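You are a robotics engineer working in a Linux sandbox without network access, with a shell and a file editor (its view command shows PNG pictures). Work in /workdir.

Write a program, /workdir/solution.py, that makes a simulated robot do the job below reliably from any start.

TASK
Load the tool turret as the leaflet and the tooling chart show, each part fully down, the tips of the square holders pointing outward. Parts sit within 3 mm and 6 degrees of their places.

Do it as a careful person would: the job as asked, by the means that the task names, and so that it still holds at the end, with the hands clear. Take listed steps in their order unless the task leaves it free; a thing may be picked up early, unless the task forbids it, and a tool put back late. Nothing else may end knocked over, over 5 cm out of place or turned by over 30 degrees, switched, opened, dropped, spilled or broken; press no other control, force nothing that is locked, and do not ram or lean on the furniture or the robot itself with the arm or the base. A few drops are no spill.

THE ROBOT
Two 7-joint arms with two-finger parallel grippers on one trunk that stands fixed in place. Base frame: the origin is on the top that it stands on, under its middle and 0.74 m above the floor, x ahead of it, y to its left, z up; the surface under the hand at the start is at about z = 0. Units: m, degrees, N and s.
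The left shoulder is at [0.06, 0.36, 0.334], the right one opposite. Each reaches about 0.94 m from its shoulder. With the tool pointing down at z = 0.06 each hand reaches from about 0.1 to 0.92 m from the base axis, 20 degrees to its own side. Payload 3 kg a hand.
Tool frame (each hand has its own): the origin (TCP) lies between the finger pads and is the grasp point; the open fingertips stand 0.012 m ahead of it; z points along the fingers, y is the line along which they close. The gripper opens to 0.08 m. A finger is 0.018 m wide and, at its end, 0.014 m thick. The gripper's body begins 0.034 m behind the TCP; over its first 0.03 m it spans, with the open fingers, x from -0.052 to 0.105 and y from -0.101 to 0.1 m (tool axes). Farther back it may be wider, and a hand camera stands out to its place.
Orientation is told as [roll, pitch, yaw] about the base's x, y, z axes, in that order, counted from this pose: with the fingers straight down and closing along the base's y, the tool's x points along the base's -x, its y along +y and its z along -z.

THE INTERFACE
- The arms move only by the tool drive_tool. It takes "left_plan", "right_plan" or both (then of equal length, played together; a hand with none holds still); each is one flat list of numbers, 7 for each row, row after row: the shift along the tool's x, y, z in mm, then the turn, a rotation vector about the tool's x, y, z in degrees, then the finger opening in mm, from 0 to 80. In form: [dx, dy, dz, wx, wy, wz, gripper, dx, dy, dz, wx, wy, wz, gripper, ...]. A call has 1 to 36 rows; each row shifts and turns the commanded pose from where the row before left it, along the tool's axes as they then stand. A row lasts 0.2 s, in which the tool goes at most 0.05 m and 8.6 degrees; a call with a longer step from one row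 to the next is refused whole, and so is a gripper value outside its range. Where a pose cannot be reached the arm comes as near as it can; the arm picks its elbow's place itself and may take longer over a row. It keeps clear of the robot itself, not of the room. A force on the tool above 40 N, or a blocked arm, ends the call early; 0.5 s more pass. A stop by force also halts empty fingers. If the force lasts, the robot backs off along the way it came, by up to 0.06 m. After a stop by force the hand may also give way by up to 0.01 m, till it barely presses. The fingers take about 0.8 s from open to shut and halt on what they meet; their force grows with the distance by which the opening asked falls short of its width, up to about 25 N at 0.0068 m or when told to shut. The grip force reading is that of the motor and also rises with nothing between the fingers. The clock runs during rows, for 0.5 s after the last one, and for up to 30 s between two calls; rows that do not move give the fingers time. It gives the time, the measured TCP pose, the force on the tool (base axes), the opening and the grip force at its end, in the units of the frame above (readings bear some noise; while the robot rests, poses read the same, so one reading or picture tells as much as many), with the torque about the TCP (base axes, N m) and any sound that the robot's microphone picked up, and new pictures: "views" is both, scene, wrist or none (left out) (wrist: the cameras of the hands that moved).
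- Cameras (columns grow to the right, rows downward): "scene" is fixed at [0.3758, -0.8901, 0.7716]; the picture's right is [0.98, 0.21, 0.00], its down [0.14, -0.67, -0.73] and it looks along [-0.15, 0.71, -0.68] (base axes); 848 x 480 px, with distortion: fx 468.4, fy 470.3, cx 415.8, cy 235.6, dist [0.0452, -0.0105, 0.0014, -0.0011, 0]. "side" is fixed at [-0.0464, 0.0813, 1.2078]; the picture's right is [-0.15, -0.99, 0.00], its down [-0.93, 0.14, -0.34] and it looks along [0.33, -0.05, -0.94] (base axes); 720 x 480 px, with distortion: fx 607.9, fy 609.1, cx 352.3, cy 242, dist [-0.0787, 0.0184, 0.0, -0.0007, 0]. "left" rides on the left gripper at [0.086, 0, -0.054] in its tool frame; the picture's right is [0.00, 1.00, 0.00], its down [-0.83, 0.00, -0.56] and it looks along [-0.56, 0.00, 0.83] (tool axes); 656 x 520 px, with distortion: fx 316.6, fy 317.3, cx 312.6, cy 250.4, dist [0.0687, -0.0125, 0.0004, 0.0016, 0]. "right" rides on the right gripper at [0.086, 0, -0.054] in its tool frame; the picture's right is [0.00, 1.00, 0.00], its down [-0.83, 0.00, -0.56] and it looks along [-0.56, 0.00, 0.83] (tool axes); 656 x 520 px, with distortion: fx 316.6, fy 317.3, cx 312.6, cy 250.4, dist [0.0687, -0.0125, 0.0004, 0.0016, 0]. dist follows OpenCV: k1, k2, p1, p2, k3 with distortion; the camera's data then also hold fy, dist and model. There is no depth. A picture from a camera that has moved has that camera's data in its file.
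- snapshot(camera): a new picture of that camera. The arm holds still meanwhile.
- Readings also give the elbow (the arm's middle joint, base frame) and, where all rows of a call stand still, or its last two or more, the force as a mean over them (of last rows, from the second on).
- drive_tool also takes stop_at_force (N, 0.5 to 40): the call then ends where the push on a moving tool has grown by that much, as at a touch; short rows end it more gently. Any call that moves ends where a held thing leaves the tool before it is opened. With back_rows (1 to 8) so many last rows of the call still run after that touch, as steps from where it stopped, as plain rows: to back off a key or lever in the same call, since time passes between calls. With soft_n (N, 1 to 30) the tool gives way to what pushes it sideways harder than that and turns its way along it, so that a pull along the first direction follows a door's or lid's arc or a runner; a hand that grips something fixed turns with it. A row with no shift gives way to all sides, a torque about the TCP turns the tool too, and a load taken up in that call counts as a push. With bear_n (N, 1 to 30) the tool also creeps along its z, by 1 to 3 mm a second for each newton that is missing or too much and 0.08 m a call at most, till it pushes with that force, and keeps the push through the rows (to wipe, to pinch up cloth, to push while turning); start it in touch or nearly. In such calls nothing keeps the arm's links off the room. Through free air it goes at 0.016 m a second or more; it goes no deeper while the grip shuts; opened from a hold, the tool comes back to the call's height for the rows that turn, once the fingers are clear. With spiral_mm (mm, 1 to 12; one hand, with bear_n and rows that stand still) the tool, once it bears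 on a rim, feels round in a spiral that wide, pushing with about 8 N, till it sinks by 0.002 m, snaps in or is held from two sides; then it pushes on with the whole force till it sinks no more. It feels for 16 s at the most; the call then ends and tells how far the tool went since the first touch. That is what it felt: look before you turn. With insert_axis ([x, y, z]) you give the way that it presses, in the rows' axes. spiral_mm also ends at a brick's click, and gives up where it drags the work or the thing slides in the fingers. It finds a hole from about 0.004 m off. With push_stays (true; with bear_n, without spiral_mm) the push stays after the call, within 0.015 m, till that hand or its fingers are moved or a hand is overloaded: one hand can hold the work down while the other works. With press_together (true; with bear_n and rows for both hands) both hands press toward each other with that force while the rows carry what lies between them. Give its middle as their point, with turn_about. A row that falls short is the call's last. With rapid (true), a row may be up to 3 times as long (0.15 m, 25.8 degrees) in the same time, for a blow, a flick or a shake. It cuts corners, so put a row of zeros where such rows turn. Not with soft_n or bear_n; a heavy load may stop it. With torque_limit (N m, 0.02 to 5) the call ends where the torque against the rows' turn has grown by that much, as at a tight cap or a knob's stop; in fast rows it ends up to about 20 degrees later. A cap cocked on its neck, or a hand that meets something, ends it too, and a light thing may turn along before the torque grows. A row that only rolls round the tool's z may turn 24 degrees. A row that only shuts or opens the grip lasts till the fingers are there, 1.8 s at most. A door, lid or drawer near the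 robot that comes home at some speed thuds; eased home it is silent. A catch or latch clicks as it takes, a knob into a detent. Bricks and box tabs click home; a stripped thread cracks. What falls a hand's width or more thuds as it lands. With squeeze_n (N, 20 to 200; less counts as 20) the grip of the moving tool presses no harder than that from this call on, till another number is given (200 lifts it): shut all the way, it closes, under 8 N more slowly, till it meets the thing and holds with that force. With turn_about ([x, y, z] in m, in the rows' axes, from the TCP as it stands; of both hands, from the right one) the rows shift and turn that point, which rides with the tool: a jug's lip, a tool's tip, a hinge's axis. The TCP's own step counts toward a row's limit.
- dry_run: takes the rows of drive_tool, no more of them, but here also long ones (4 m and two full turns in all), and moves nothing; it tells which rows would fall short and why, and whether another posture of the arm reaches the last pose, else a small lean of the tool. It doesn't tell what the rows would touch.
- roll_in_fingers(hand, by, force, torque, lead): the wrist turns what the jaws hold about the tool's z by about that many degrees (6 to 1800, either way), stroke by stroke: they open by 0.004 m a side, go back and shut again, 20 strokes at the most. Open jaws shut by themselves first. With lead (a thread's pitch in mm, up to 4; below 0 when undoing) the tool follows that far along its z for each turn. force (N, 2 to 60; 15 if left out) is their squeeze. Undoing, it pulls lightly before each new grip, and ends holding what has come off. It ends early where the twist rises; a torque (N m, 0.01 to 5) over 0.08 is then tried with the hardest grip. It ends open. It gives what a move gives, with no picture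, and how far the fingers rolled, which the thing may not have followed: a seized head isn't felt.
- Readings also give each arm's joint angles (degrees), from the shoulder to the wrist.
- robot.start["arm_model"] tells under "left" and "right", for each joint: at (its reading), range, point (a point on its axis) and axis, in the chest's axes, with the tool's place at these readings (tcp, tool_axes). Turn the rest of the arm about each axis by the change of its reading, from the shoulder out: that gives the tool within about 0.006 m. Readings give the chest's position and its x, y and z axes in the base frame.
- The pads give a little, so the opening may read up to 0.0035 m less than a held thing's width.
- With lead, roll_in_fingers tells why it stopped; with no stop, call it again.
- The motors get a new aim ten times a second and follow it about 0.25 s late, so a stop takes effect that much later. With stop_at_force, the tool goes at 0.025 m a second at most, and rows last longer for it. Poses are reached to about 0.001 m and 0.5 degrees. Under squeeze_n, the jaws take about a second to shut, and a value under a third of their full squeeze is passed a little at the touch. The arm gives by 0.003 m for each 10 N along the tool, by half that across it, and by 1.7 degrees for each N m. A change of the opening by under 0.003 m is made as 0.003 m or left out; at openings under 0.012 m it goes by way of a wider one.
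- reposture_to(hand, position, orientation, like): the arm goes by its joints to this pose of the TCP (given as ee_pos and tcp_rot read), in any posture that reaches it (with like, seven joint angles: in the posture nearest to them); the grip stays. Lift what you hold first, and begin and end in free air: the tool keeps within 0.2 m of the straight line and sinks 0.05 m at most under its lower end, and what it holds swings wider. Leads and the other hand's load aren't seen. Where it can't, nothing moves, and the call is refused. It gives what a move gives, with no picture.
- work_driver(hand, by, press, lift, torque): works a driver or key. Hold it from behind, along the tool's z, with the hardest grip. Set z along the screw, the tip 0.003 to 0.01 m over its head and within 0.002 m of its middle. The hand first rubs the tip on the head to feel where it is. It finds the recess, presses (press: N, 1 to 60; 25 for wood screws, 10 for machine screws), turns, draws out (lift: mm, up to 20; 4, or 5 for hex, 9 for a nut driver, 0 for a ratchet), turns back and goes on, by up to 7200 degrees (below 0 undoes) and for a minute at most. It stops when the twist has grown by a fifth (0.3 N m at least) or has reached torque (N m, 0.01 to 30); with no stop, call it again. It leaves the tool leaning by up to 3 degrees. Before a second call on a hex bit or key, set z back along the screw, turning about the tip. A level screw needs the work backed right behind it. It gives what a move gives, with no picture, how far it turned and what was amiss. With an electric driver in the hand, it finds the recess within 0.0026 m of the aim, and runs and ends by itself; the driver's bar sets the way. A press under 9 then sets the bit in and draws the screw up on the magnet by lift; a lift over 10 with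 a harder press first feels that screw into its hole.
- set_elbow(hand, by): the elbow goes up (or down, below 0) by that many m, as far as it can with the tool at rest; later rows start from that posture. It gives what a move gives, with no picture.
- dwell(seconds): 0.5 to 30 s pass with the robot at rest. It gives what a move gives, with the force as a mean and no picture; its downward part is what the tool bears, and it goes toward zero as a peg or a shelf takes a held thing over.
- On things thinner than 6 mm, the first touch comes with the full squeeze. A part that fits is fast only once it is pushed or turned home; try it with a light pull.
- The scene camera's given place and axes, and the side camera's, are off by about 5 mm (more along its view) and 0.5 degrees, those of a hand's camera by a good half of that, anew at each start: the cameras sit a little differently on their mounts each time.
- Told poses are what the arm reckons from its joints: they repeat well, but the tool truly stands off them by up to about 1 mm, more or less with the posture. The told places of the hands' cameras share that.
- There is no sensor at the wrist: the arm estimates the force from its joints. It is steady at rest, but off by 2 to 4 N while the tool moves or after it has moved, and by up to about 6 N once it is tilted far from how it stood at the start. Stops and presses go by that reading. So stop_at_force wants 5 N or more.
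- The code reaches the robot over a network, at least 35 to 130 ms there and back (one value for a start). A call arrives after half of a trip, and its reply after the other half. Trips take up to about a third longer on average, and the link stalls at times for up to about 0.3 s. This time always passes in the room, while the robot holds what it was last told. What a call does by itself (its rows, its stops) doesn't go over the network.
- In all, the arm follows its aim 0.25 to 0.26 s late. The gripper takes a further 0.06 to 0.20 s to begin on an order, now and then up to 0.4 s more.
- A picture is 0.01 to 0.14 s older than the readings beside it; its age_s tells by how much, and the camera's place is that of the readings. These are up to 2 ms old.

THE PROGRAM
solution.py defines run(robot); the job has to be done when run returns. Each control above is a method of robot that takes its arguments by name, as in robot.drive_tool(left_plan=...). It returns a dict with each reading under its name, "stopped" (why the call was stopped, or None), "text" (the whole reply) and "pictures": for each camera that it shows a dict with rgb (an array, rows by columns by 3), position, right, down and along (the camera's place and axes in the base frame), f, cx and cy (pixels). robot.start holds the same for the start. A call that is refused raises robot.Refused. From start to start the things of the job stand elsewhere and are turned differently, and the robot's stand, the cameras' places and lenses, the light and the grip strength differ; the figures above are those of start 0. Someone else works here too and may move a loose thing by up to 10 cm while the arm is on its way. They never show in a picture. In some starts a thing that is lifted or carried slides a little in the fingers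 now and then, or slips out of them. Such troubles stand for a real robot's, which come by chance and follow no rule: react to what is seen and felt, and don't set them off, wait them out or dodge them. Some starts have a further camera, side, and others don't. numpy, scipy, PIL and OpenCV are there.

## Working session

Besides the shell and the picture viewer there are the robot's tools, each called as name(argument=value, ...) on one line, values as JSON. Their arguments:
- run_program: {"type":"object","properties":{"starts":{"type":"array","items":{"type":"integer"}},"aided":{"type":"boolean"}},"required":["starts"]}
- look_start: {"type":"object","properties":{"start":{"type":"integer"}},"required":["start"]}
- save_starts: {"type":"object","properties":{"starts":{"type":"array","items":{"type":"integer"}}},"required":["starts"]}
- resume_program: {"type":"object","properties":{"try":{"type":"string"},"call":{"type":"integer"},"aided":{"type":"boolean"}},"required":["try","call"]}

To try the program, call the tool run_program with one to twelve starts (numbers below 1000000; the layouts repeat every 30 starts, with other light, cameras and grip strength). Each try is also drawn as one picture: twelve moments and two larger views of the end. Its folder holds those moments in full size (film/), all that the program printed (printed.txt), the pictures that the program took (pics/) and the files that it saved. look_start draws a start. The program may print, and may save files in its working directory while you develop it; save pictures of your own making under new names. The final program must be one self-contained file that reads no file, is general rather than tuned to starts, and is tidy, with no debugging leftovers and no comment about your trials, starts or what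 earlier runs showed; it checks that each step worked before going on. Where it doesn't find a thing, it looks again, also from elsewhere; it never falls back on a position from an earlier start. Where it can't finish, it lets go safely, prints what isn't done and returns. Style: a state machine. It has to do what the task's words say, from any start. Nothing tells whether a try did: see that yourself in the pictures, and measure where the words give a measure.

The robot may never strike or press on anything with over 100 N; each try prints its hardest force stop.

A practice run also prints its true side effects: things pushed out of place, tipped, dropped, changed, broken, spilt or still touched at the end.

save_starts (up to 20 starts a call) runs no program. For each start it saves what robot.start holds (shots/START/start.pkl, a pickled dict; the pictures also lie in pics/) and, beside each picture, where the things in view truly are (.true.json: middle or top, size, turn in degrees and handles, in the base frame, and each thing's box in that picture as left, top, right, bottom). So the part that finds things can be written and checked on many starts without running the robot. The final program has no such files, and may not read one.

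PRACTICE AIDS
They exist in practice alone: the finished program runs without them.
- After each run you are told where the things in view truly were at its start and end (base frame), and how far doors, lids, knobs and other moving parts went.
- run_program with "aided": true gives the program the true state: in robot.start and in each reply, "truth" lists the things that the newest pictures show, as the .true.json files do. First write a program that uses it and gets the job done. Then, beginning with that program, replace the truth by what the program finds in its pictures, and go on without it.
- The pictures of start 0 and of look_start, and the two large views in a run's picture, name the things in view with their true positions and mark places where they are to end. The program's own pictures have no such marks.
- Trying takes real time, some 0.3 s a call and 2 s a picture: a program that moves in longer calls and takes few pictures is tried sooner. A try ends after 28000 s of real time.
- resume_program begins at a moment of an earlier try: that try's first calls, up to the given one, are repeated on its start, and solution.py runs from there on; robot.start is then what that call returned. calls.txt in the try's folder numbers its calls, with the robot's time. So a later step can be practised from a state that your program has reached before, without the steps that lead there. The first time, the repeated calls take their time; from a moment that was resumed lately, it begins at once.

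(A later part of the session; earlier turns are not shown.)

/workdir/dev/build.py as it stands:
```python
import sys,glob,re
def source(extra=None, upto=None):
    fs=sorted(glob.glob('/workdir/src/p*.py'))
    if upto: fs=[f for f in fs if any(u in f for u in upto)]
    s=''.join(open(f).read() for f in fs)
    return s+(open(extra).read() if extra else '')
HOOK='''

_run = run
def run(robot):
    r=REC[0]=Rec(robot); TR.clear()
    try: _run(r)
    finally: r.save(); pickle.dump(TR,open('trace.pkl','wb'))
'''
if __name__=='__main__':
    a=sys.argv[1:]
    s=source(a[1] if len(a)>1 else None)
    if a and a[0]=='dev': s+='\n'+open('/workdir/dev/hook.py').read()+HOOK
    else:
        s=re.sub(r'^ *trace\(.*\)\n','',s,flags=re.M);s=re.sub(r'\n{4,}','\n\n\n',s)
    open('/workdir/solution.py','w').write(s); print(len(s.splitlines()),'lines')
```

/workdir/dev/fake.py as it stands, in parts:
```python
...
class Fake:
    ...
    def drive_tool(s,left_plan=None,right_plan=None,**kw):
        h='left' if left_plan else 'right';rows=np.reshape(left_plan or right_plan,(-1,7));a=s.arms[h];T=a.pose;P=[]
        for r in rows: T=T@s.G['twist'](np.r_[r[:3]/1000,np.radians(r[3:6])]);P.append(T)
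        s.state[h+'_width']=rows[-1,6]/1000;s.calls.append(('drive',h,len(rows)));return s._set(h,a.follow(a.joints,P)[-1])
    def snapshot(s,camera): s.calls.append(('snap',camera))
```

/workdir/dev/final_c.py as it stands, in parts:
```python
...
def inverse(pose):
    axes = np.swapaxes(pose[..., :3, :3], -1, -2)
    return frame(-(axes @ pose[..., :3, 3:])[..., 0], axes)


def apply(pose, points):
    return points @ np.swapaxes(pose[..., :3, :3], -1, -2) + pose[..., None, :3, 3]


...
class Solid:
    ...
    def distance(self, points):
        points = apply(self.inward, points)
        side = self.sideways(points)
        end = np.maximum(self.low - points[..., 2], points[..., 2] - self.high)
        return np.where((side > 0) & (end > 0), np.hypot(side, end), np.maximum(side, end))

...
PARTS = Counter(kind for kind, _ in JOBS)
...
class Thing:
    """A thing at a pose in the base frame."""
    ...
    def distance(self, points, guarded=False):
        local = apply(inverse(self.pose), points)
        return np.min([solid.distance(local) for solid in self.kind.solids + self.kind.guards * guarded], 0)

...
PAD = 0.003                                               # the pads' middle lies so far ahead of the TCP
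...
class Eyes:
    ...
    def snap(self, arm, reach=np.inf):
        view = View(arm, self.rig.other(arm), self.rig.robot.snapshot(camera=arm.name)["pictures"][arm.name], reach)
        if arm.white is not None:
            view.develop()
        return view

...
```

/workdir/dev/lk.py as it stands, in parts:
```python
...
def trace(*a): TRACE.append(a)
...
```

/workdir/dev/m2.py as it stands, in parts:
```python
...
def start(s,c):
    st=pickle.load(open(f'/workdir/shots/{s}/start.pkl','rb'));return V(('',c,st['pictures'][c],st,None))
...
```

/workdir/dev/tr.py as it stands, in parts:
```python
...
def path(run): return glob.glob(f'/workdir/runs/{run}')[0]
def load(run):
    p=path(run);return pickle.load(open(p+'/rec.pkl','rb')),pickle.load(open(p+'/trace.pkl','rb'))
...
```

```bash
cd /workdir; cat src/p6_motion.py
```

```text
# ------------------------------------------------------------------------------------ motion

HOME = rad([-12, -33, -2, 146, -1, 67, -13])
PARK = rad([-65, -30, 0, 135, 0, 75, -13])
UNFOLDED = rad([-15, 0, 110])                             # joints 2 to 4 where the wrist has room to turn over
JOINT_WEIGHTS = np.array([1, 1, 0.8, 0.8, 0.4, 0.4, 0.25])
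TRAVEL_GAP, LINK_GAP = 0.018, 0.012


class Trouble(Exception):
    """A step did not go as planned."""


class NoWay(Trouble):
    """An arm cannot get to a posture; nothing was touched."""


class Rig:
    """The robot, and the moves that keep it clear of the scene."""

    def __init__(self, robot):
        self.robot = robot
        self.arms = [Arm(name, robot.start) for name in ("left", "right")]
        self.scene = Scene(self.arms)

    def other(self, arm):
        return self.arms[arm is self.arms[0]]

    def command(self, control, **arguments):
        """Runs a control and tells why it was stopped, if it was."""
        reply = getattr(self.robot, control)(**arguments)
        for arm in self.arms:
            arm.read(reply)
        return reply["stopped"]

    def drive(self, arm, goal, step=0.03, **options):
        """Takes the tool straight to the goal, and tells why it was stopped, if it was."""
        offset = inverse(arm.pose) @ goal
        count = int(max(norm(offset[:3, 3]) / step, norm(rotvec(offset[:3, :3])) / rad(6))) + 1
        way = np.concatenate([arm.pose[None], between(arm.pose, goal, count)])
        steps = inverse(way[:-1]) @ way[1:]
        rows = np.c_[steps[:, :3, 3] * 1000, np.degrees(rotvec(steps[:, :3, :3])), np.full(count, arm.asked * 1000)]
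        for first in range(0, count, 36):
            stopped = self.command("drive_tool", **{f"{arm.name}_plan": rows[first:first + 36].ravel().tolist()},
                                   **options)
            if stopped:
                return stopped
        return None

    def feel(self, arm, goal, step, force):
        """A straight move that ends at a touch. The force reading drifts, so a stop has to repeat."""
        for attempt in range(4):
            before = arm.pose
            stopped = self.drive(arm, goal, step, stop_at_force=force)
            if not stopped or norm(arm.pose[:3, 3] - goal[:3, 3]) < 0.004 or "left the tool" in stopped:
                break
            if attempt and norm(arm.pose[:3, 3] - before[:3, 3]) < 0.002:
                break
        return stopped

    def glide(self, arm, goal, step=0.03, force=None):
        """A straight move that has to arrive."""
        stopped = self.feel(arm, goal, step, force) if force else self.drive(arm, goal, step)
        if norm(arm.pose[:3, 3] - goal[:3, 3]) > 0.003:
            if stopped:
                raise Trouble(f"the {arm.name} hand was stopped on its way")
            arm.barred.append(arm.joints)
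            raise NoWay(f"the {arm.name} hand does not reach")

    def advance(self, arm, goal, step, **options):
        """A straight move toward the goal, as far as the arm follows freely; tells why it was stopped, if it was."""
        poses = between(arm.pose, goal, 8)
        way = arm.follow(arm.joints, poses)
        room = self.link_room(arm, way, self.scene.things, self.other(arm).joints)
        free = np.cumprod((arm.slack(way).min(1) > rad(1)) & (room > min(room[0], 0) - 0.004)).sum()
        return self.drive(arm, poses[free - 1], step, **options) if free else None

    def rise(self, arm, height):
        """Lifts the tool by that much; at a slant if the arm will not go straight up and is still hemmed in."""
        top = shifted(arm.pose, height * Z)
        if height < 0.002 or self.advance(arm, top, 0.015):
            return
        slants = list(shifted(top, at_height(np.vstack([circle(0.012, 8), circle(0.03, 8)]), 0)))
        while slants and top[2, 3] - arm.pose[2, 3] > max(height / 2, 0.02) and self.room(arm, arm.joints[None]) < 0:
            gaps = [self.hand_gap(arm, between(arm.pose, goal, 8), 0.004).sum() - 0.1 * norm((goal - top)[:3, 3])
                    for goal in slants]
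            self.advance(arm, slants.pop(np.argmax(gaps)), 0.005, stop_at_force=8)

    def set_fingers(self, arm, opening):
        arm.asked = min(opening, WIDEST)
        self.command("drive_tool", **{f"{arm.name}_plan": [0.0] * 6 + [arm.asked * 1000]})

    def link_room(self, arm, joints, things, other_joints):
        """By how much the links in each posture are farther from everything than they must be."""
        balls, others = arm.balls(joints), self.other(arm).balls(other_joints)
        apart = (norm(balls[:, 6:, None] - others) - BALL_RADII[6:, None] - BALL_RADII).min((1, 2))
        clear = clearance(things, balls[:, MOVING_LINKS], BALL_RADII[MOVING_LINKS], 0.08)
        return np.min([clear - LINK_GAP, apart - 0.02, arm.own_gap(balls) + 0.002], 0)

    def hand_gap(self, arm, tools, enough):
        """The gap round the hand, with its fingers and its load, at each tool pose."""
        points = [BODY_POINTS, finger_points(round(arm.opening, 3))]
        if arm.load:
            points.append(apply(arm.load.pose, arm.load.kind.surface))
        return clearance(self.scene.things, apply(tools, np.vstack(points)[::2]), enough=enough)

    def room(self, arm, joints):
        """By how much the whole arm in each posture is farther from everything than it must be to travel."""
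        return np.minimum(self.hand_gap(arm, arm.tool(joints), TRAVEL_GAP + 0.01) - TRAVEL_GAP,
                          self.link_room(arm, joints, self.scene.things, self.other(arm).joints))

    def route(self, arm, goal, shunned):
        """Postures that lead to the goal on free straight joint moves: a lazily checked road map."""
        nodes = np.array([arm.joints, goal])
        least = np.minimum(self.room(arm, nodes) - 0.006, 0)
        verdicts = {}

        def free(i, j):
            if (i, j) not in verdicts:
                share = np.linspace(0, 1, int(norm((nodes[i] - nodes[j]) * JOINT_WEIGHTS) / 0.035) + 3)
                limit = sum(least[k] * np.clip(1 - abs(share - at) * len(share) / 6, 0, 1)
                            for k, at in ((i, 0), (j, 1)) if k < 2)
                way = nodes[i] + share[:, None] * (nodes[j] - nodes[i])
                verdicts[i, j] = (not any(norm(way - joints).min() < 0.1 for joints in shunned)
                                  and all((self.room(arm, way[k::3]) >= (limit + 0 * share)[k::3]).all()
                                          for k in range(3)))
            return verdicts[i, j]

        raised = [arm.follow(joints, between(pose, shifted(pose, 0.18 * Z), 6))[[0, 1, 3, 5]]
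                  for joints, pose in zip(nodes, arm.tool(nodes))]
        unfolded = [np.r_[share * joints[0], UNFOLDED, joints[4:]] for share in (0, 0.6, 1) for joints in nodes]
        fresh = np.vstack(raised + unfolded + [HOME, PARK])
        for spread in (0.2, 0.3, 0.4, 0.5, 0.6, 0.7):
            fresh = fresh[(arm.slack(fresh).min(1) > rad(3)) & (abs(fresh[:, 1]) > rad(3))
                          & (self.room(arm, fresh) > 0)]
            nodes = np.vstack([nodes, fresh])
            costs = norm((nodes[:, None] - nodes) * JOINT_WEIGHTS) + 0.3
            for _ in range(60):
                for (i, j), verdict in verdicts.items():
                    costs[i, j] = costs[j, i] = costs[i, j] * verdict
                before = dijkstra(costs, indices=1, return_predecessors=True)[1]
                path = [0]
                while before[path[-1]] >= 0:
                    path.append(before[path[-1]])
                if path[-1] != 1:
                    break
                if all(free(*sorted(pair)) for pair in zip(path, path[1:])):
                    return nodes[path[1:]]
            mix = self.scene.chance.dirichlet([0.3] * 5, 24) @ np.array([nodes[0], goal, HOME, *unfolded[:2]])
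            fresh = mix + self.scene.chance.normal(0, spread, mix.shape)
        arm.barred.append(goal)
        raise NoWay(f"no free way for the {arm.name} arm")

    def legs(self, arm, start, end):
        """Splits a joint move into legs on which the tool goes nearly straight.

        The robot tilts a load the shortest way, whatever the joints would do; so that way has to be theirs, too.
        """
        tools = arm.tool(np.linspace(start, end, 9))
        straight = np.linspace(tools[0], tools[-1], 9)
        bulge = norm((tools - straight)[:, :3, 3]).max()
        sag = straight[:, 2, 3].min() - tools[:, 2, 3].min()
        sway = angle_between(tools[4, 2, :3], straight[4, 2, :3]) if arm.load else 0
        if bulge < 0.09 and sag < 0.025 and sway < rad(2.5) and abs(end - start).max() < rad(110):
            return [end]
        return self.legs(arm, start, (start + end) / 2) + self.legs(arm, (start + end) / 2, end)

    def travel(self, arm, goal):
        """Takes the arm to a posture through free air."""
        shunned = []
        for _ in range(7):
            path = [arm.joints, *self.route(arm, goal, shunned)]
            for joints in [leg for pair in zip(path, path[1:]) for leg in self.legs(arm, *pair)]:
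                if not self.hop(arm, joints):
                    shunned.append((arm.joints + joints) / 2)
                    break
                if abs(arm.joints - joints).max() > rad(12):
                    break
            errors = norm(arm.balls(arm.joints) - arm.balls(goal))
            if errors[MOVING_LINKS].max() < 0.06 and errors[-len(HAND_BALLS):].max() < 0.01:
                return
        arm.barred.append(goal)
        raise NoWay(f"the {arm.name} arm does not get to its posture")

    def hop(self, arm, joints):
        """One leg of a travel, by the joints or else straight; tells whether the robot took it."""
        pose = arm.tool(joints)
        angles = Rotation.from_matrix(pose[:3, :3] @ DOWN).as_euler("xyz", True)
        try:
            stopped = self.command("reposture_to", hand=arm.name, position=pose[:3, 3].tolist(),
                                   orientation=angles.tolist(), like=np.degrees(joints).tolist())
        except self.robot.Refused:
            way = arm.follow(arm.joints, between(arm.pose, pose, 24))
            if arm.slack(way).min() < rad(1) or self.room(arm, way).min() < -0.006:
                return False
            stopped = self.drive(arm, pose)
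        if stopped:
            raise Trouble(f"the {arm.name} arm was stopped ({stopped})")
        return True

    def park(self, arm):
        if abs(arm.joints - PARK).max() > rad(20):
            self.travel(arm, PARK)
```

```bash
cd /workdir/dev; export OMP_NUM_THREADS=1 OPENBLAS_NUM_THREADS=1; cat > gs.py <<'E'
"""grips used in dev runs: overlap of pad and part, and the outcome"""
import sys,glob,pickle,numpy as np
sys.path.insert(0,'.')
from build import source
G={};exec(source(),G);globals().update({k:v for k,v in G.items() if not k.startswith('__')})
K={k.name:k for k in PARTS}
def overlap(kind,pose,width):
    xs,zs=np.meshgrid(np.arange(-0.0085,0.009,0.001),np.arange(-0.0055,0.012,0.001))
    out=[]
    for y in(-width/2,width/2):
        p=np.c_[xs.ravel(),np.full(xs.size,y),zs.ravel()]
        out.append((Thing(kind).distance(apply(pose,p))<0.0006).sum())
    return min(out)
rows=[]
for d in sorted(glob.glob('/workdir/runs/0[23]*')):
    try: T=pickle.load(open(d+'/trace.pkl','rb'))
    except Exception: continue
    plan=None
    for n,(i,cpu,tag,*x) in enumerate(T):
        if tag=='plan': plan=x[0]
        if tag=='grip' and plan and plan['width']:
            k=K[plan['part'][0]];g=inverse(plan['part'][1])@plan['tool']
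            tr=[]
            for (j,_,t,*y) in T[n+1:]:
                if t=='plan': break
                if t=='trouble': tr.append(y[1][:50])
            pad=(g@np.r_[0,0,PAD,1])[:3]
            rows.append((overlap(k,g,plan['width']),d.split('/')[-1],i,k.name,round(plan['cost'],1),round(pad[2],4),round(np.hypot(*pad[:2]),4),round(np.degrees(np.arccos(-g[2,2]))),round(np.degrees(np.arccos(plan['part'][1][2,2]))),round(x[2]-x[1],4),tr[:2]))
rows.sort(key=lambda r:r[0])
pickle.dump(rows,open('gs.pkl','wb'))
print(len(rows))
for r in rows[:45]: print(*r)
o=np.array([r[0] for r in rows]);bad=np.array([bool(r[-1]) for r in rows])
for lo,hi in((0,30),(30,45),(45,60),(60,80),(80,120),(120,999)): m=(o>=lo)&(o<hi);print(lo,hi,m.sum(),bad[m].sum())
print([r for r in rows if any('did not close' in t for t in r[-1][:1])])
E
python gs.py
```

```text
/workdir/dev/gs.py:28: RuntimeWarning: invalid value encountered in arccos
  rows.append((overlap(k,g,plan['width']),d.split('/')[-1],i,k.name,round(plan['cost'],1),round(pad[2],4),round(np.hypot(*pad[:2]),4),round(np.degrees(np.arccos(-g[2,2]))),round(np.degrees(np.arccos(plan['part'][1][2,2]))),round(x[2]-x[1],4),tr[:2]))
Traceback (most recent call last):
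  File "/workdir/dev/gs.py", line 28, in <module>
    rows.append((overlap(k,g,plan['width']),d.split('/')[-1],i,k.name,round(plan['cost'],1),round(pad[2],4),round(np.hypot(*pad[:2]),4),round(np.degrees(np.arccos(-g[2,2]))),round(np.degrees(np.arccos(plan['part'][1][2,2]))),round(x[2]-x[1],4),tr[:2]))
                                                                                                                                                                              ~~~~~^^^^^^^^^^^^^^^^^^^^^^^^^^^^^^^^^^^^^^^^^^^^^
ValueError: cannot convert float NaN to integer
```

```bash
cd /workdir/dev; export OMP_NUM_THREADS=1 OPENBLAS_NUM_THREADS=1; sed -i "s/np.arccos(-g\[2,2\])/np.arccos(np.clip(-g[2,2],-1,1))/; s/np.arccos(plan\['part'\]\[1\]\[2,2\])/np.arccos(np.clip(plan['part'][1][2,2],-1,1))/" gs.py; python gs.py
```

```text
997
0 025_start126 302 square holder 7.8 0.032 0.0 90 90 0.0011 []
0 025_start149 410 square holder 10.9 0.032 0.0 90 90 0.0008 ['the right arm was stopped (stopped (right hand): t', 'the square holder slipped out']
20 031_start223 344 sleeve 5.8 0.041 0.008 45 92 -0.0011 []
23 025_start141 681 sleeve 9.5 0.041 0.008 60 81 -0.001 ['(test) dropped the sleeve']
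27 023_start127 370 sleeve 5.7 0.041 0.008 30 0 -0.0007 []
27 031_start226 303 sleeve 5.0 0.041 0.008 30 0 -0.0011 []
27 034_start244 219 sleeve 7.4 0.041 0.008 30 9 -0.0006 []
27 038_start253 303 sleeve 6.4 0.041 0.008 30 0 -0.0011 []
27 038_start256 244 sleeve 5.3 0.041 0.008 30 0 -0.001 []
41 022_start143 219 red stopper 6.0 0.043 0.008 60 100 -0.0011 ['the red stopper stops 8 mm short']
41 025_start126 232 red stopper 4.2 0.043 0.008 60 70 -0.0017 []
44 022_start142 142 red stopper 5.7 0.043 0.008 45 70 -0.0015 []
44 023_start142 129 red stopper 5.7 0.043 0.008 45 70 -0.0015 []
44 024_start136 241 sleeve 5.3 0.041 0.0045 30 0 -0.0007 []
44 038_start254 157 red stopper 9.3 0.043 0.008 45 0 -0.0015 []
44 039_start262 131 red stopper 5.7 0.043 0.008 45 70 -0.0014 []
47 022_start124 279 sleeve 8.6 0.041 0.0045 15 10 -0.0008 []
47 038_start259 237 sleeve 3.0 0.041 0.0045 15 0 -0.0009 []
48 023_start133 291 sleeve 5.4 0.041 0.0045 45 0 -0.0007 []
48 025_start129 513 sleeve 7.3 0.041 0.0045 45 0 -0.0012 ['(test) dropped the sleeve']
48 025_start129 568 sleeve 6.7 0.002 0.008 120 81 -0.001 []
48 025_start129 596 sleeve 6.0 0.041 0.0045 45 81 -0.0011 []
48 025_start138 579 sleeve 5.0 0.041 0.0045 45 81 -0.0009 []
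48 025_start141 708 sleeve 5.7 0.041 0.0045 45 81 -0.0008 []
48 025_start149 878 sleeve 5.4 0.041 0.0045 45 81 -0.001 ['(test) dropped the sleeve']
48 025_start149 915 sleeve 4.8 0.041 0.0045 45 81 -0.001 []
48 028_start219 269 sleeve 7.6 0.041 0.0045 45 0 -0.0006 []
48 030_start219 321 sleeve 7.7 0.041 0.0045 45 0 -0.001 []
48 031_start223 302 sleeve 5.9 0.041 0.0045 45 0 -0.0007 ['the sleeve stops 17 mm short']
49 022_start143 191 red stopper 9.1 0.002 0.008 135 161 -0.0014 []
49 023_start143 159 red stopper 8.8 0.002 0.008 135 161 -0.0014 ['the left arm was stopped (stopped (left hand): the']
49 023_start145 165 red stopper 5.2 0.043 0.008 30 70 -0.0018 []
49 023_start147 115 red stopper 7.7 0.043 0.008 30 0 -0.0013 []
49 039_start265 161 red stopper 5.2 0.043 0.008 30 70 -0.0017 []
49 039_start267 136 red stopper 9.0 0.043 0.008 30 0 -0.0015 []
54 022_start123 396 sleeve 1.8 0.041 0.0 0 0 -0.0009 []
54 022_start123 417 sleeve 1.8 0.041 0.0 0 0 -0.0009 []
54 022_start128 268 sleeve 1.6 0.041 0.0 0 0 -0.001 []
54 023_start127 350 sleeve 1.5 0.041 0.0 0 0 -0.0009 []
54 023_start135 312 sleeve 2.8 0.041 0.0 0 0 -0.0007 []
54 023_start142 288 sleeve 1.9 0.041 0.0 0 0 -0.001 []
54 023_start145 288 sleeve 2.1 0.041 0.0 0 0 -0.0009 []
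54 023_start145 308 sleeve 1.7 0.041 0.0 0 0 -0.0009 []
54 024_start127 60 sleeve 2.9 0.041 0.0 0 0 -0.0007 []
54 024_start127 349 sleeve 1.5 0.041 0.0 0 0 -0.0007 []
0 30 9 2
30 45 7 1
45 60 110 11
60 80 34 2
80 120 247 27
120 999 590 68
[(np.int64(60), '022_start143', 751, 'red stopper', np.float64(5.2), np.float64(0.04), np.float64(0.008), 60, 90, -0.02, ['the fingers did not close on the red stopper']), (np.int64(90), '022_start143', 692, 'red stopper', np.float64(4.0), np.float64(0.04), np.float64(0.0045), 45, 90, -0.02, ['the fingers did not close on the red stopper'])]
```

```bash
cd /workdir; sed -n 268,366p runs/040_start274/calls.txt | sed 's/ s / /; s/reposture_to/R/; s/drive_tool/D/; s/snapshot/S/' | tr '\n' ';'; echo; ls runs/040_start274/pics | grep png | sed 's/.png//' | sed -n '85,125p' | tr '\n' ' '
```

```text
268 475.1 D;269 475.2 S;270 482.8 R;271 485.2 R;272 486.2 D;273 488.2 R;274 488.2 S;275 489.2 D;276 492.8 D;277 492.8 S;278 494.0 D;279 495.5 D;280 495.6 S;281 498.1 R;282 498.1 S;283 499.1 D;284 501.2 D;285 501.3 S;286 502.3 D;287 506.0 D;288 507.4 D;289 509.0 D;290 509.0 S;291 512.2 D;292 513.9 R;293 515.0 R;294 516.2 R;295 517.4 R;296 519.5 R;297 520.9 R;298 522.1 R;299 523.2 R;300 526.8 D;301 534.1 D;302 549.9 R;303 552.5 R;304 555.3 R;305 557.3 R;306 557.4 S;307 560.2 R;308 560.2 S;309 562.5 R;310 562.5 S;311 564.5 R;312 564.5 S;313 567.1 R;314 567.2 S;315 569.4 R;316 569.5 S;317 571.9 R;318 571.9 S;319 575.0 R;320 575.1 S;321 576.8 R;322 578.9 R;323 580.9 R;324 580.9 S;325 583.1 R;326 583.1 S;327 584.9 R;328 585.0 S;329 587.3 R;330 587.4 S;331 589.7 R;332 589.8 S;333 593.2 R;334 593.3 S;335 594.9 R;336 595.0 S;337 596.5 R;338 596.5 S;339 605.5 D;340 607.4 R;341 610.5 R;342 612.5 R;343 613.8 R;344 614.9 R;345 616.7 R;346 620.5 D;347 620.6 S;348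 622.0 D;349 625.7 D;350 625.8 S;351 626.9 D;352 628.5 D;353 629.7 D;354 632.1 D;355 634.6 R;356 636.8 R;357 639.4 R;358 642.5 R;359 642.6 S;360 645.5 R;361 648.1 R;362 648.1 S;363 649.8 R;364 649.8 S;365 651.6 R;366 651.7 S;
310_right 313_right 316_right 318_right 321_right 327_right 351_left 353_left 355_left 357_left 359_left 361_left 363_left 365_left 370_right 372_right 374_right 376_right 378_right 380_right 382_right 384_right 398_right 401_right 410_left 414_left 416_left 418_left 420_left 422_left 424_left 426_left 428_left 432_right 434_right 436_right 438_right 440_right 443_right 445_right 449_left 
```

```bash
cd /workdir; cat > solution.py <<'E'
import numpy as np
def show(tag, r):
    t=[(x['centre'],x.get('tilt')) for x in r.get('truth',[]) if 'sleeve' in x['name']]
    print(tag, r['right_ee_pos'], r['right_tcp_rot'], r['right_width'], r['right_finger_force'], r['right_force'], t)
def run(robot):
    show('start', robot.start)
    w=robot.start['right_width']*1000
    show('s', robot.snapshot(camera='right'))
    for o in (w-4, 31, 28, 25, 22, 0):
        show(o, robot.drive_tool(right_plan=[0,0,0,0,0,0,o], views='wrist'))
E
```

```text
(no output)
```

resume_program(try="040_start274", call=351, aided=true)

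```text
start 274: the program crashed; ended at 628 s after 1 calls; force stops 0; side effects: none; picture: runs/041_start274/film.png
truly, at the start (base frame, m): round tool holder middle [0.194, 0.14, 0.034], turned -76.0 degrees; round tool holder middle [0.556, 0.282, 0.034], turned -115.0 degrees; round tool holder middle [0.12, -0.217, 0.034], turned 74.0 degrees; round tool holder middle [0.205, -0.066, 0.034], turned -19.0 degrees; square tool holder middle [0.242, 0.47, 0.033], turned -67.0 degrees; square tool holder middle [0.13, -0.073, 0.033], turned 173.0 degrees; blanking stopper middle [0.438, 0.391, 0.022], turned 75.0 degrees; blanking stopper middle [0.288, -0.492, 0.022], turned 87.0 degrees; reducing sleeve middle [0.213, 0.382, 0.02], turned -18.0 degrees; reducing sleeve middle [0.388, -0.483, 0.019], turned 135.0 degrees; twist drill middle [0.307, 0.39, 0.062], turned -90.0 degrees; reamer middle [0.325, -0.398, 0.049], turned -89.0 degrees; boring bar middle [0.362, 0.39, 0.05], turned -90.0 degrees; stock stop middle [0.237, -0.129, 0.034], turned -174.0 degrees; leaflet middle [0.625, 0.003, 0.133], turned -91.0 degrees; tool stand middle [0.307, 0.39, 0.016], turned -90.0 degrees
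truly, at the end (base frame, m): round tool holder middle [0.401, -0.061, 0.058], turned -43.0 degrees; round tool holder middle [0.279, -0.061, 0.058], turned 143.0 degrees; round tool holder middle [0.426, 0.0, 0.058], turned 15.0 degrees; round tool holder middle [0.34, 0.086, 0.058], turned 65.0 degrees; square tool holder middle [0.409, 0.069, 0.057], turned 45.0 degrees; square tool holder middle [0.242, 0.0, 0.057], turned -180.0 degrees; blanking stopper middle [0.34, -0.086, 0.058], turned 20.0 degrees; blanking stopper middle [0.279, 0.061, 0.058], turned -91.0 degrees; reducing sleeve middle [0.213, 0.382, 0.02], turned -18.0 degrees; reducing sleeve middle [0.279, -0.061, 0.085], turned 180.0 degrees; twist drill middle [0.307, 0.39, 0.062], turned -90.0 degrees; reamer middle [0.325, -0.398, 0.049], turned -89.0 degrees; boring bar middle [0.362, 0.39, 0.05], turned -90.0 degrees; stock stop middle [0.237, -0.129, 0.034], turned -174.0 degrees; tool stand middle [0.307, 0.39, 0.016], turned -90.0 degrees; holder stand middle [0.295, 0.275, 0.019], turned -90.0 degrees
start [0.2187, 0.3775, 0.048] [-4.8, -21.2, 153.7] 0.0442 0.1 [-1.4, 0.5, 0.2] [([0.213, 0.382, 0.02], 9), ([0.279, -0.061, 0.085], 0)]
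Traceback (most recent call last):
  File "solution.py", line 8, in run
    show('s', robot.snapshot(camera='right'))
    ~~~~^^^^^^^^^^^^^^^^^^^^^^^^^^^^^^^^^^^^^
  File "solution.py", line 4, in show
    print(tag, r['right_ee_pos'], r['right_tcp_rot'], r['right_width'], r['right_finger_force'], r['right_force'], t)
               ~^^^^^^^^^^^^^^^^
KeyError: 'right_ee_pos'
```

```bash
cd /workdir; cp dev/final_c.py solution.py; ls runs/041*/pics; cat runs/041*/printed.txt
```

```text
393_right.json
393_right.png
start [0.2187, 0.3775, 0.048] [-4.8, -21.2, 153.7] 0.0442 0.1 [-1.4, 0.5, 0.2] [([0.213, 0.382, 0.02], 9), ([0.279, -0.061, 0.085], 0)]
Traceback (most recent call last):
  File "solution.py", line 8, in run
    show('s', robot.snapshot(camera='right'))
    ~~~~^^^^^^^^^^^^^^^^^^^^^^^^^^^^^^^^^^^^^
  File "solution.py", line 4, in show
    print(tag, r['right_ee_pos'], r['right_tcp_rot'], r['right_width'], r['right_finger_force'], r['right_force'], t)
               ~^^^^^^^^^^^^^^^^
KeyError: 'right_ee_pos'
```

```bash
cd /workdir; cat > solution.py <<'E'
import numpy as np
def show(tag, r):
    t=[(x['centre'],x.get('tilt')) for x in r.get('truth',[]) if 'sleeve' in x['name']]
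    print(tag, r['right_ee_pos'], r['right_tcp_rot'], r['right_width'], r['right_finger_force'], r['right_force'], t)
def run(robot):
    show('start', robot.start)
    print([x for x in robot.start['truth'] if 'sleeve' in x['name']][0])
    w=robot.start['right_width']*1000
    for o in (w-4, 34, 30, 26, 22, 0):
        show(o, robot.drive_tool(right_plan=[0,0,0,0,0,0,o], views='wrist'))
E
```

```text
(no output)
```

resume_program(try="040_start274", call=351, aided=true)

```text
start 274: the program ran to its end; ended at 635 s after 6 calls; force stops 0; side effects: none; picture: runs/042_start274/film.png
truly, at the start (base frame, m): round tool holder middle [0.194, 0.14, 0.034], turned -76.0 degrees; round tool holder middle [0.556, 0.282, 0.034], turned -115.0 degrees; round tool holder middle [0.12, -0.217, 0.034], turned 74.0 degrees; round tool holder middle [0.205, -0.066, 0.034], turned -19.0 degrees; square tool holder middle [0.242, 0.47, 0.033], turned -67.0 degrees; square tool holder middle [0.13, -0.073, 0.033], turned 173.0 degrees; blanking stopper middle [0.438, 0.391, 0.022], turned 75.0 degrees; blanking stopper middle [0.288, -0.492, 0.022], turned 87.0 degrees; reducing sleeve middle [0.213, 0.382, 0.02], turned -18.0 degrees; reducing sleeve middle [0.388, -0.483, 0.019], turned 135.0 degrees; twist drill middle [0.307, 0.39, 0.062], turned -90.0 degrees; reamer middle [0.325, -0.398, 0.049], turned -89.0 degrees; boring bar middle [0.362, 0.39, 0.05], turned -90.0 degrees; stock stop middle [0.237, -0.129, 0.034], turned -174.0 degrees; leaflet middle [0.625, 0.003, 0.133], turned -91.0 degrees; tool stand middle [0.307, 0.39, 0.016], turned -90.0 degrees
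truly, at the end (base frame, m): round tool holder middle [0.401, -0.061, 0.058], turned -43.0 degrees; round tool holder middle [0.279, -0.061, 0.058], turned 143.0 degrees; round tool holder middle [0.426, 0.0, 0.058], turned 15.0 degrees; round tool holder middle [0.34, 0.086, 0.058], turned 65.0 degrees; square tool holder middle [0.409, 0.069, 0.057], turned 45.0 degrees; square tool holder middle [0.242, 0.0, 0.057], turned -180.0 degrees; blanking stopper middle [0.34, -0.086, 0.058], turned 20.0 degrees; blanking stopper middle [0.279, 0.061, 0.058], turned -91.0 degrees; reducing sleeve middle [0.195, 0.392, 0.013], turned 28.0 degrees; reducing sleeve middle [0.279, -0.061, 0.085], turned 180.0 degrees; twist drill middle [0.307, 0.391, 0.062], turned -90.0 degrees; stock stop middle [0.237, -0.129, 0.034], turned -174.0 degrees; tool stand middle [0.307, 0.391, 0.016], turned -90.0 degrees; holder stand middle [0.295, 0.275, 0.019], turned -90.0 degrees
start [0.2187, 0.3775, 0.048] [-4.8, -21.2, 153.7] 0.0442 0.1 [-1.4, 0.5, 0.2] [([0.213, 0.382, 0.02], 9), ([0.279, -0.061, 0.085], 0)]
{'name': 'reducing sleeve', 'centre': [0.213, 0.382, 0.02], 'size': [0.028, 0.028, 0.038], 'yaw': -18.0, 'tilt': 9, 'foot_top_z': [-0.001, 0.042]}
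40.2 [0.2188, 0.3775, 0.048] [-4.9, -21.2, 153.8] 0.0403 0.1 [-1.4, 0.5, 0.1] [([0.213, 0.382, 0.02], 9), ([0.279, -0.061, 0.085], 0)]
34 [0.2188, 0.3775, 0.048] [-4.9, -21.2, 153.8] 0.0343 0.0 [-1.4, 0.5, 0.2] [([0.213, 0.382, 0.02], 9), ([0.279, -0.061, 0.085], 0)]
30 [0.2185, 0.3774, 0.0479] [-4.9, -21.2, 153.7] 0.0302 0.1 [-1.3, 0.4, 0.7] [([0.213, 0.382, 0.02], 9), ([0.279, -0.061, 0.085], 0)]
26 [0.2185, 0.3775, 0.0479] [-4.9, -21.2, 153.7] 0.0272 0.0 [-1.3, 0.5, 0.6] [([0.195, 0.392, 0.013], 81), ([0.279, -0.061, 0.085], 0)]
22 [0.2185, 0.3775, 0.0478] [-4.9, -21.2, 153.7] 0.0222 0.2 [-1.1, 0.4, 0.6] [([0.195, 0.392, 0.013], 81), ([0.279, -0.061, 0.085], 0)]
0 [0.2185, 0.3775, 0.0478] [-4.9, -21.2, 153.7] 0.0 15.7 [-1.2, 0.4, 0.6] [([0.195, 0.392, 0.013], 81), ([0.279, -0.061, 0.085], 0)]
```

```bash
cd /workdir; cp dev/final_c.py solution.py; python - <<'E'
import cv2,glob,numpy as np
ims=[cv2.resize(cv2.imread(f)[260:470,160:450],None,fx=1.6,fy=1.6,interpolation=cv2.INTER_CUBIC) for f in sorted(glob.glob('/workdir/runs/042*/pics/*right.png'))][-6:]
while len(ims)%3: ims.append(ims[0]*0)
cv2.imwrite('/workdir/view/a.png',np.vstack([np.hstack(ims[i:i+3]) for i in range(0,len(ims),3)]))
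E
```

```text
(no output)
```

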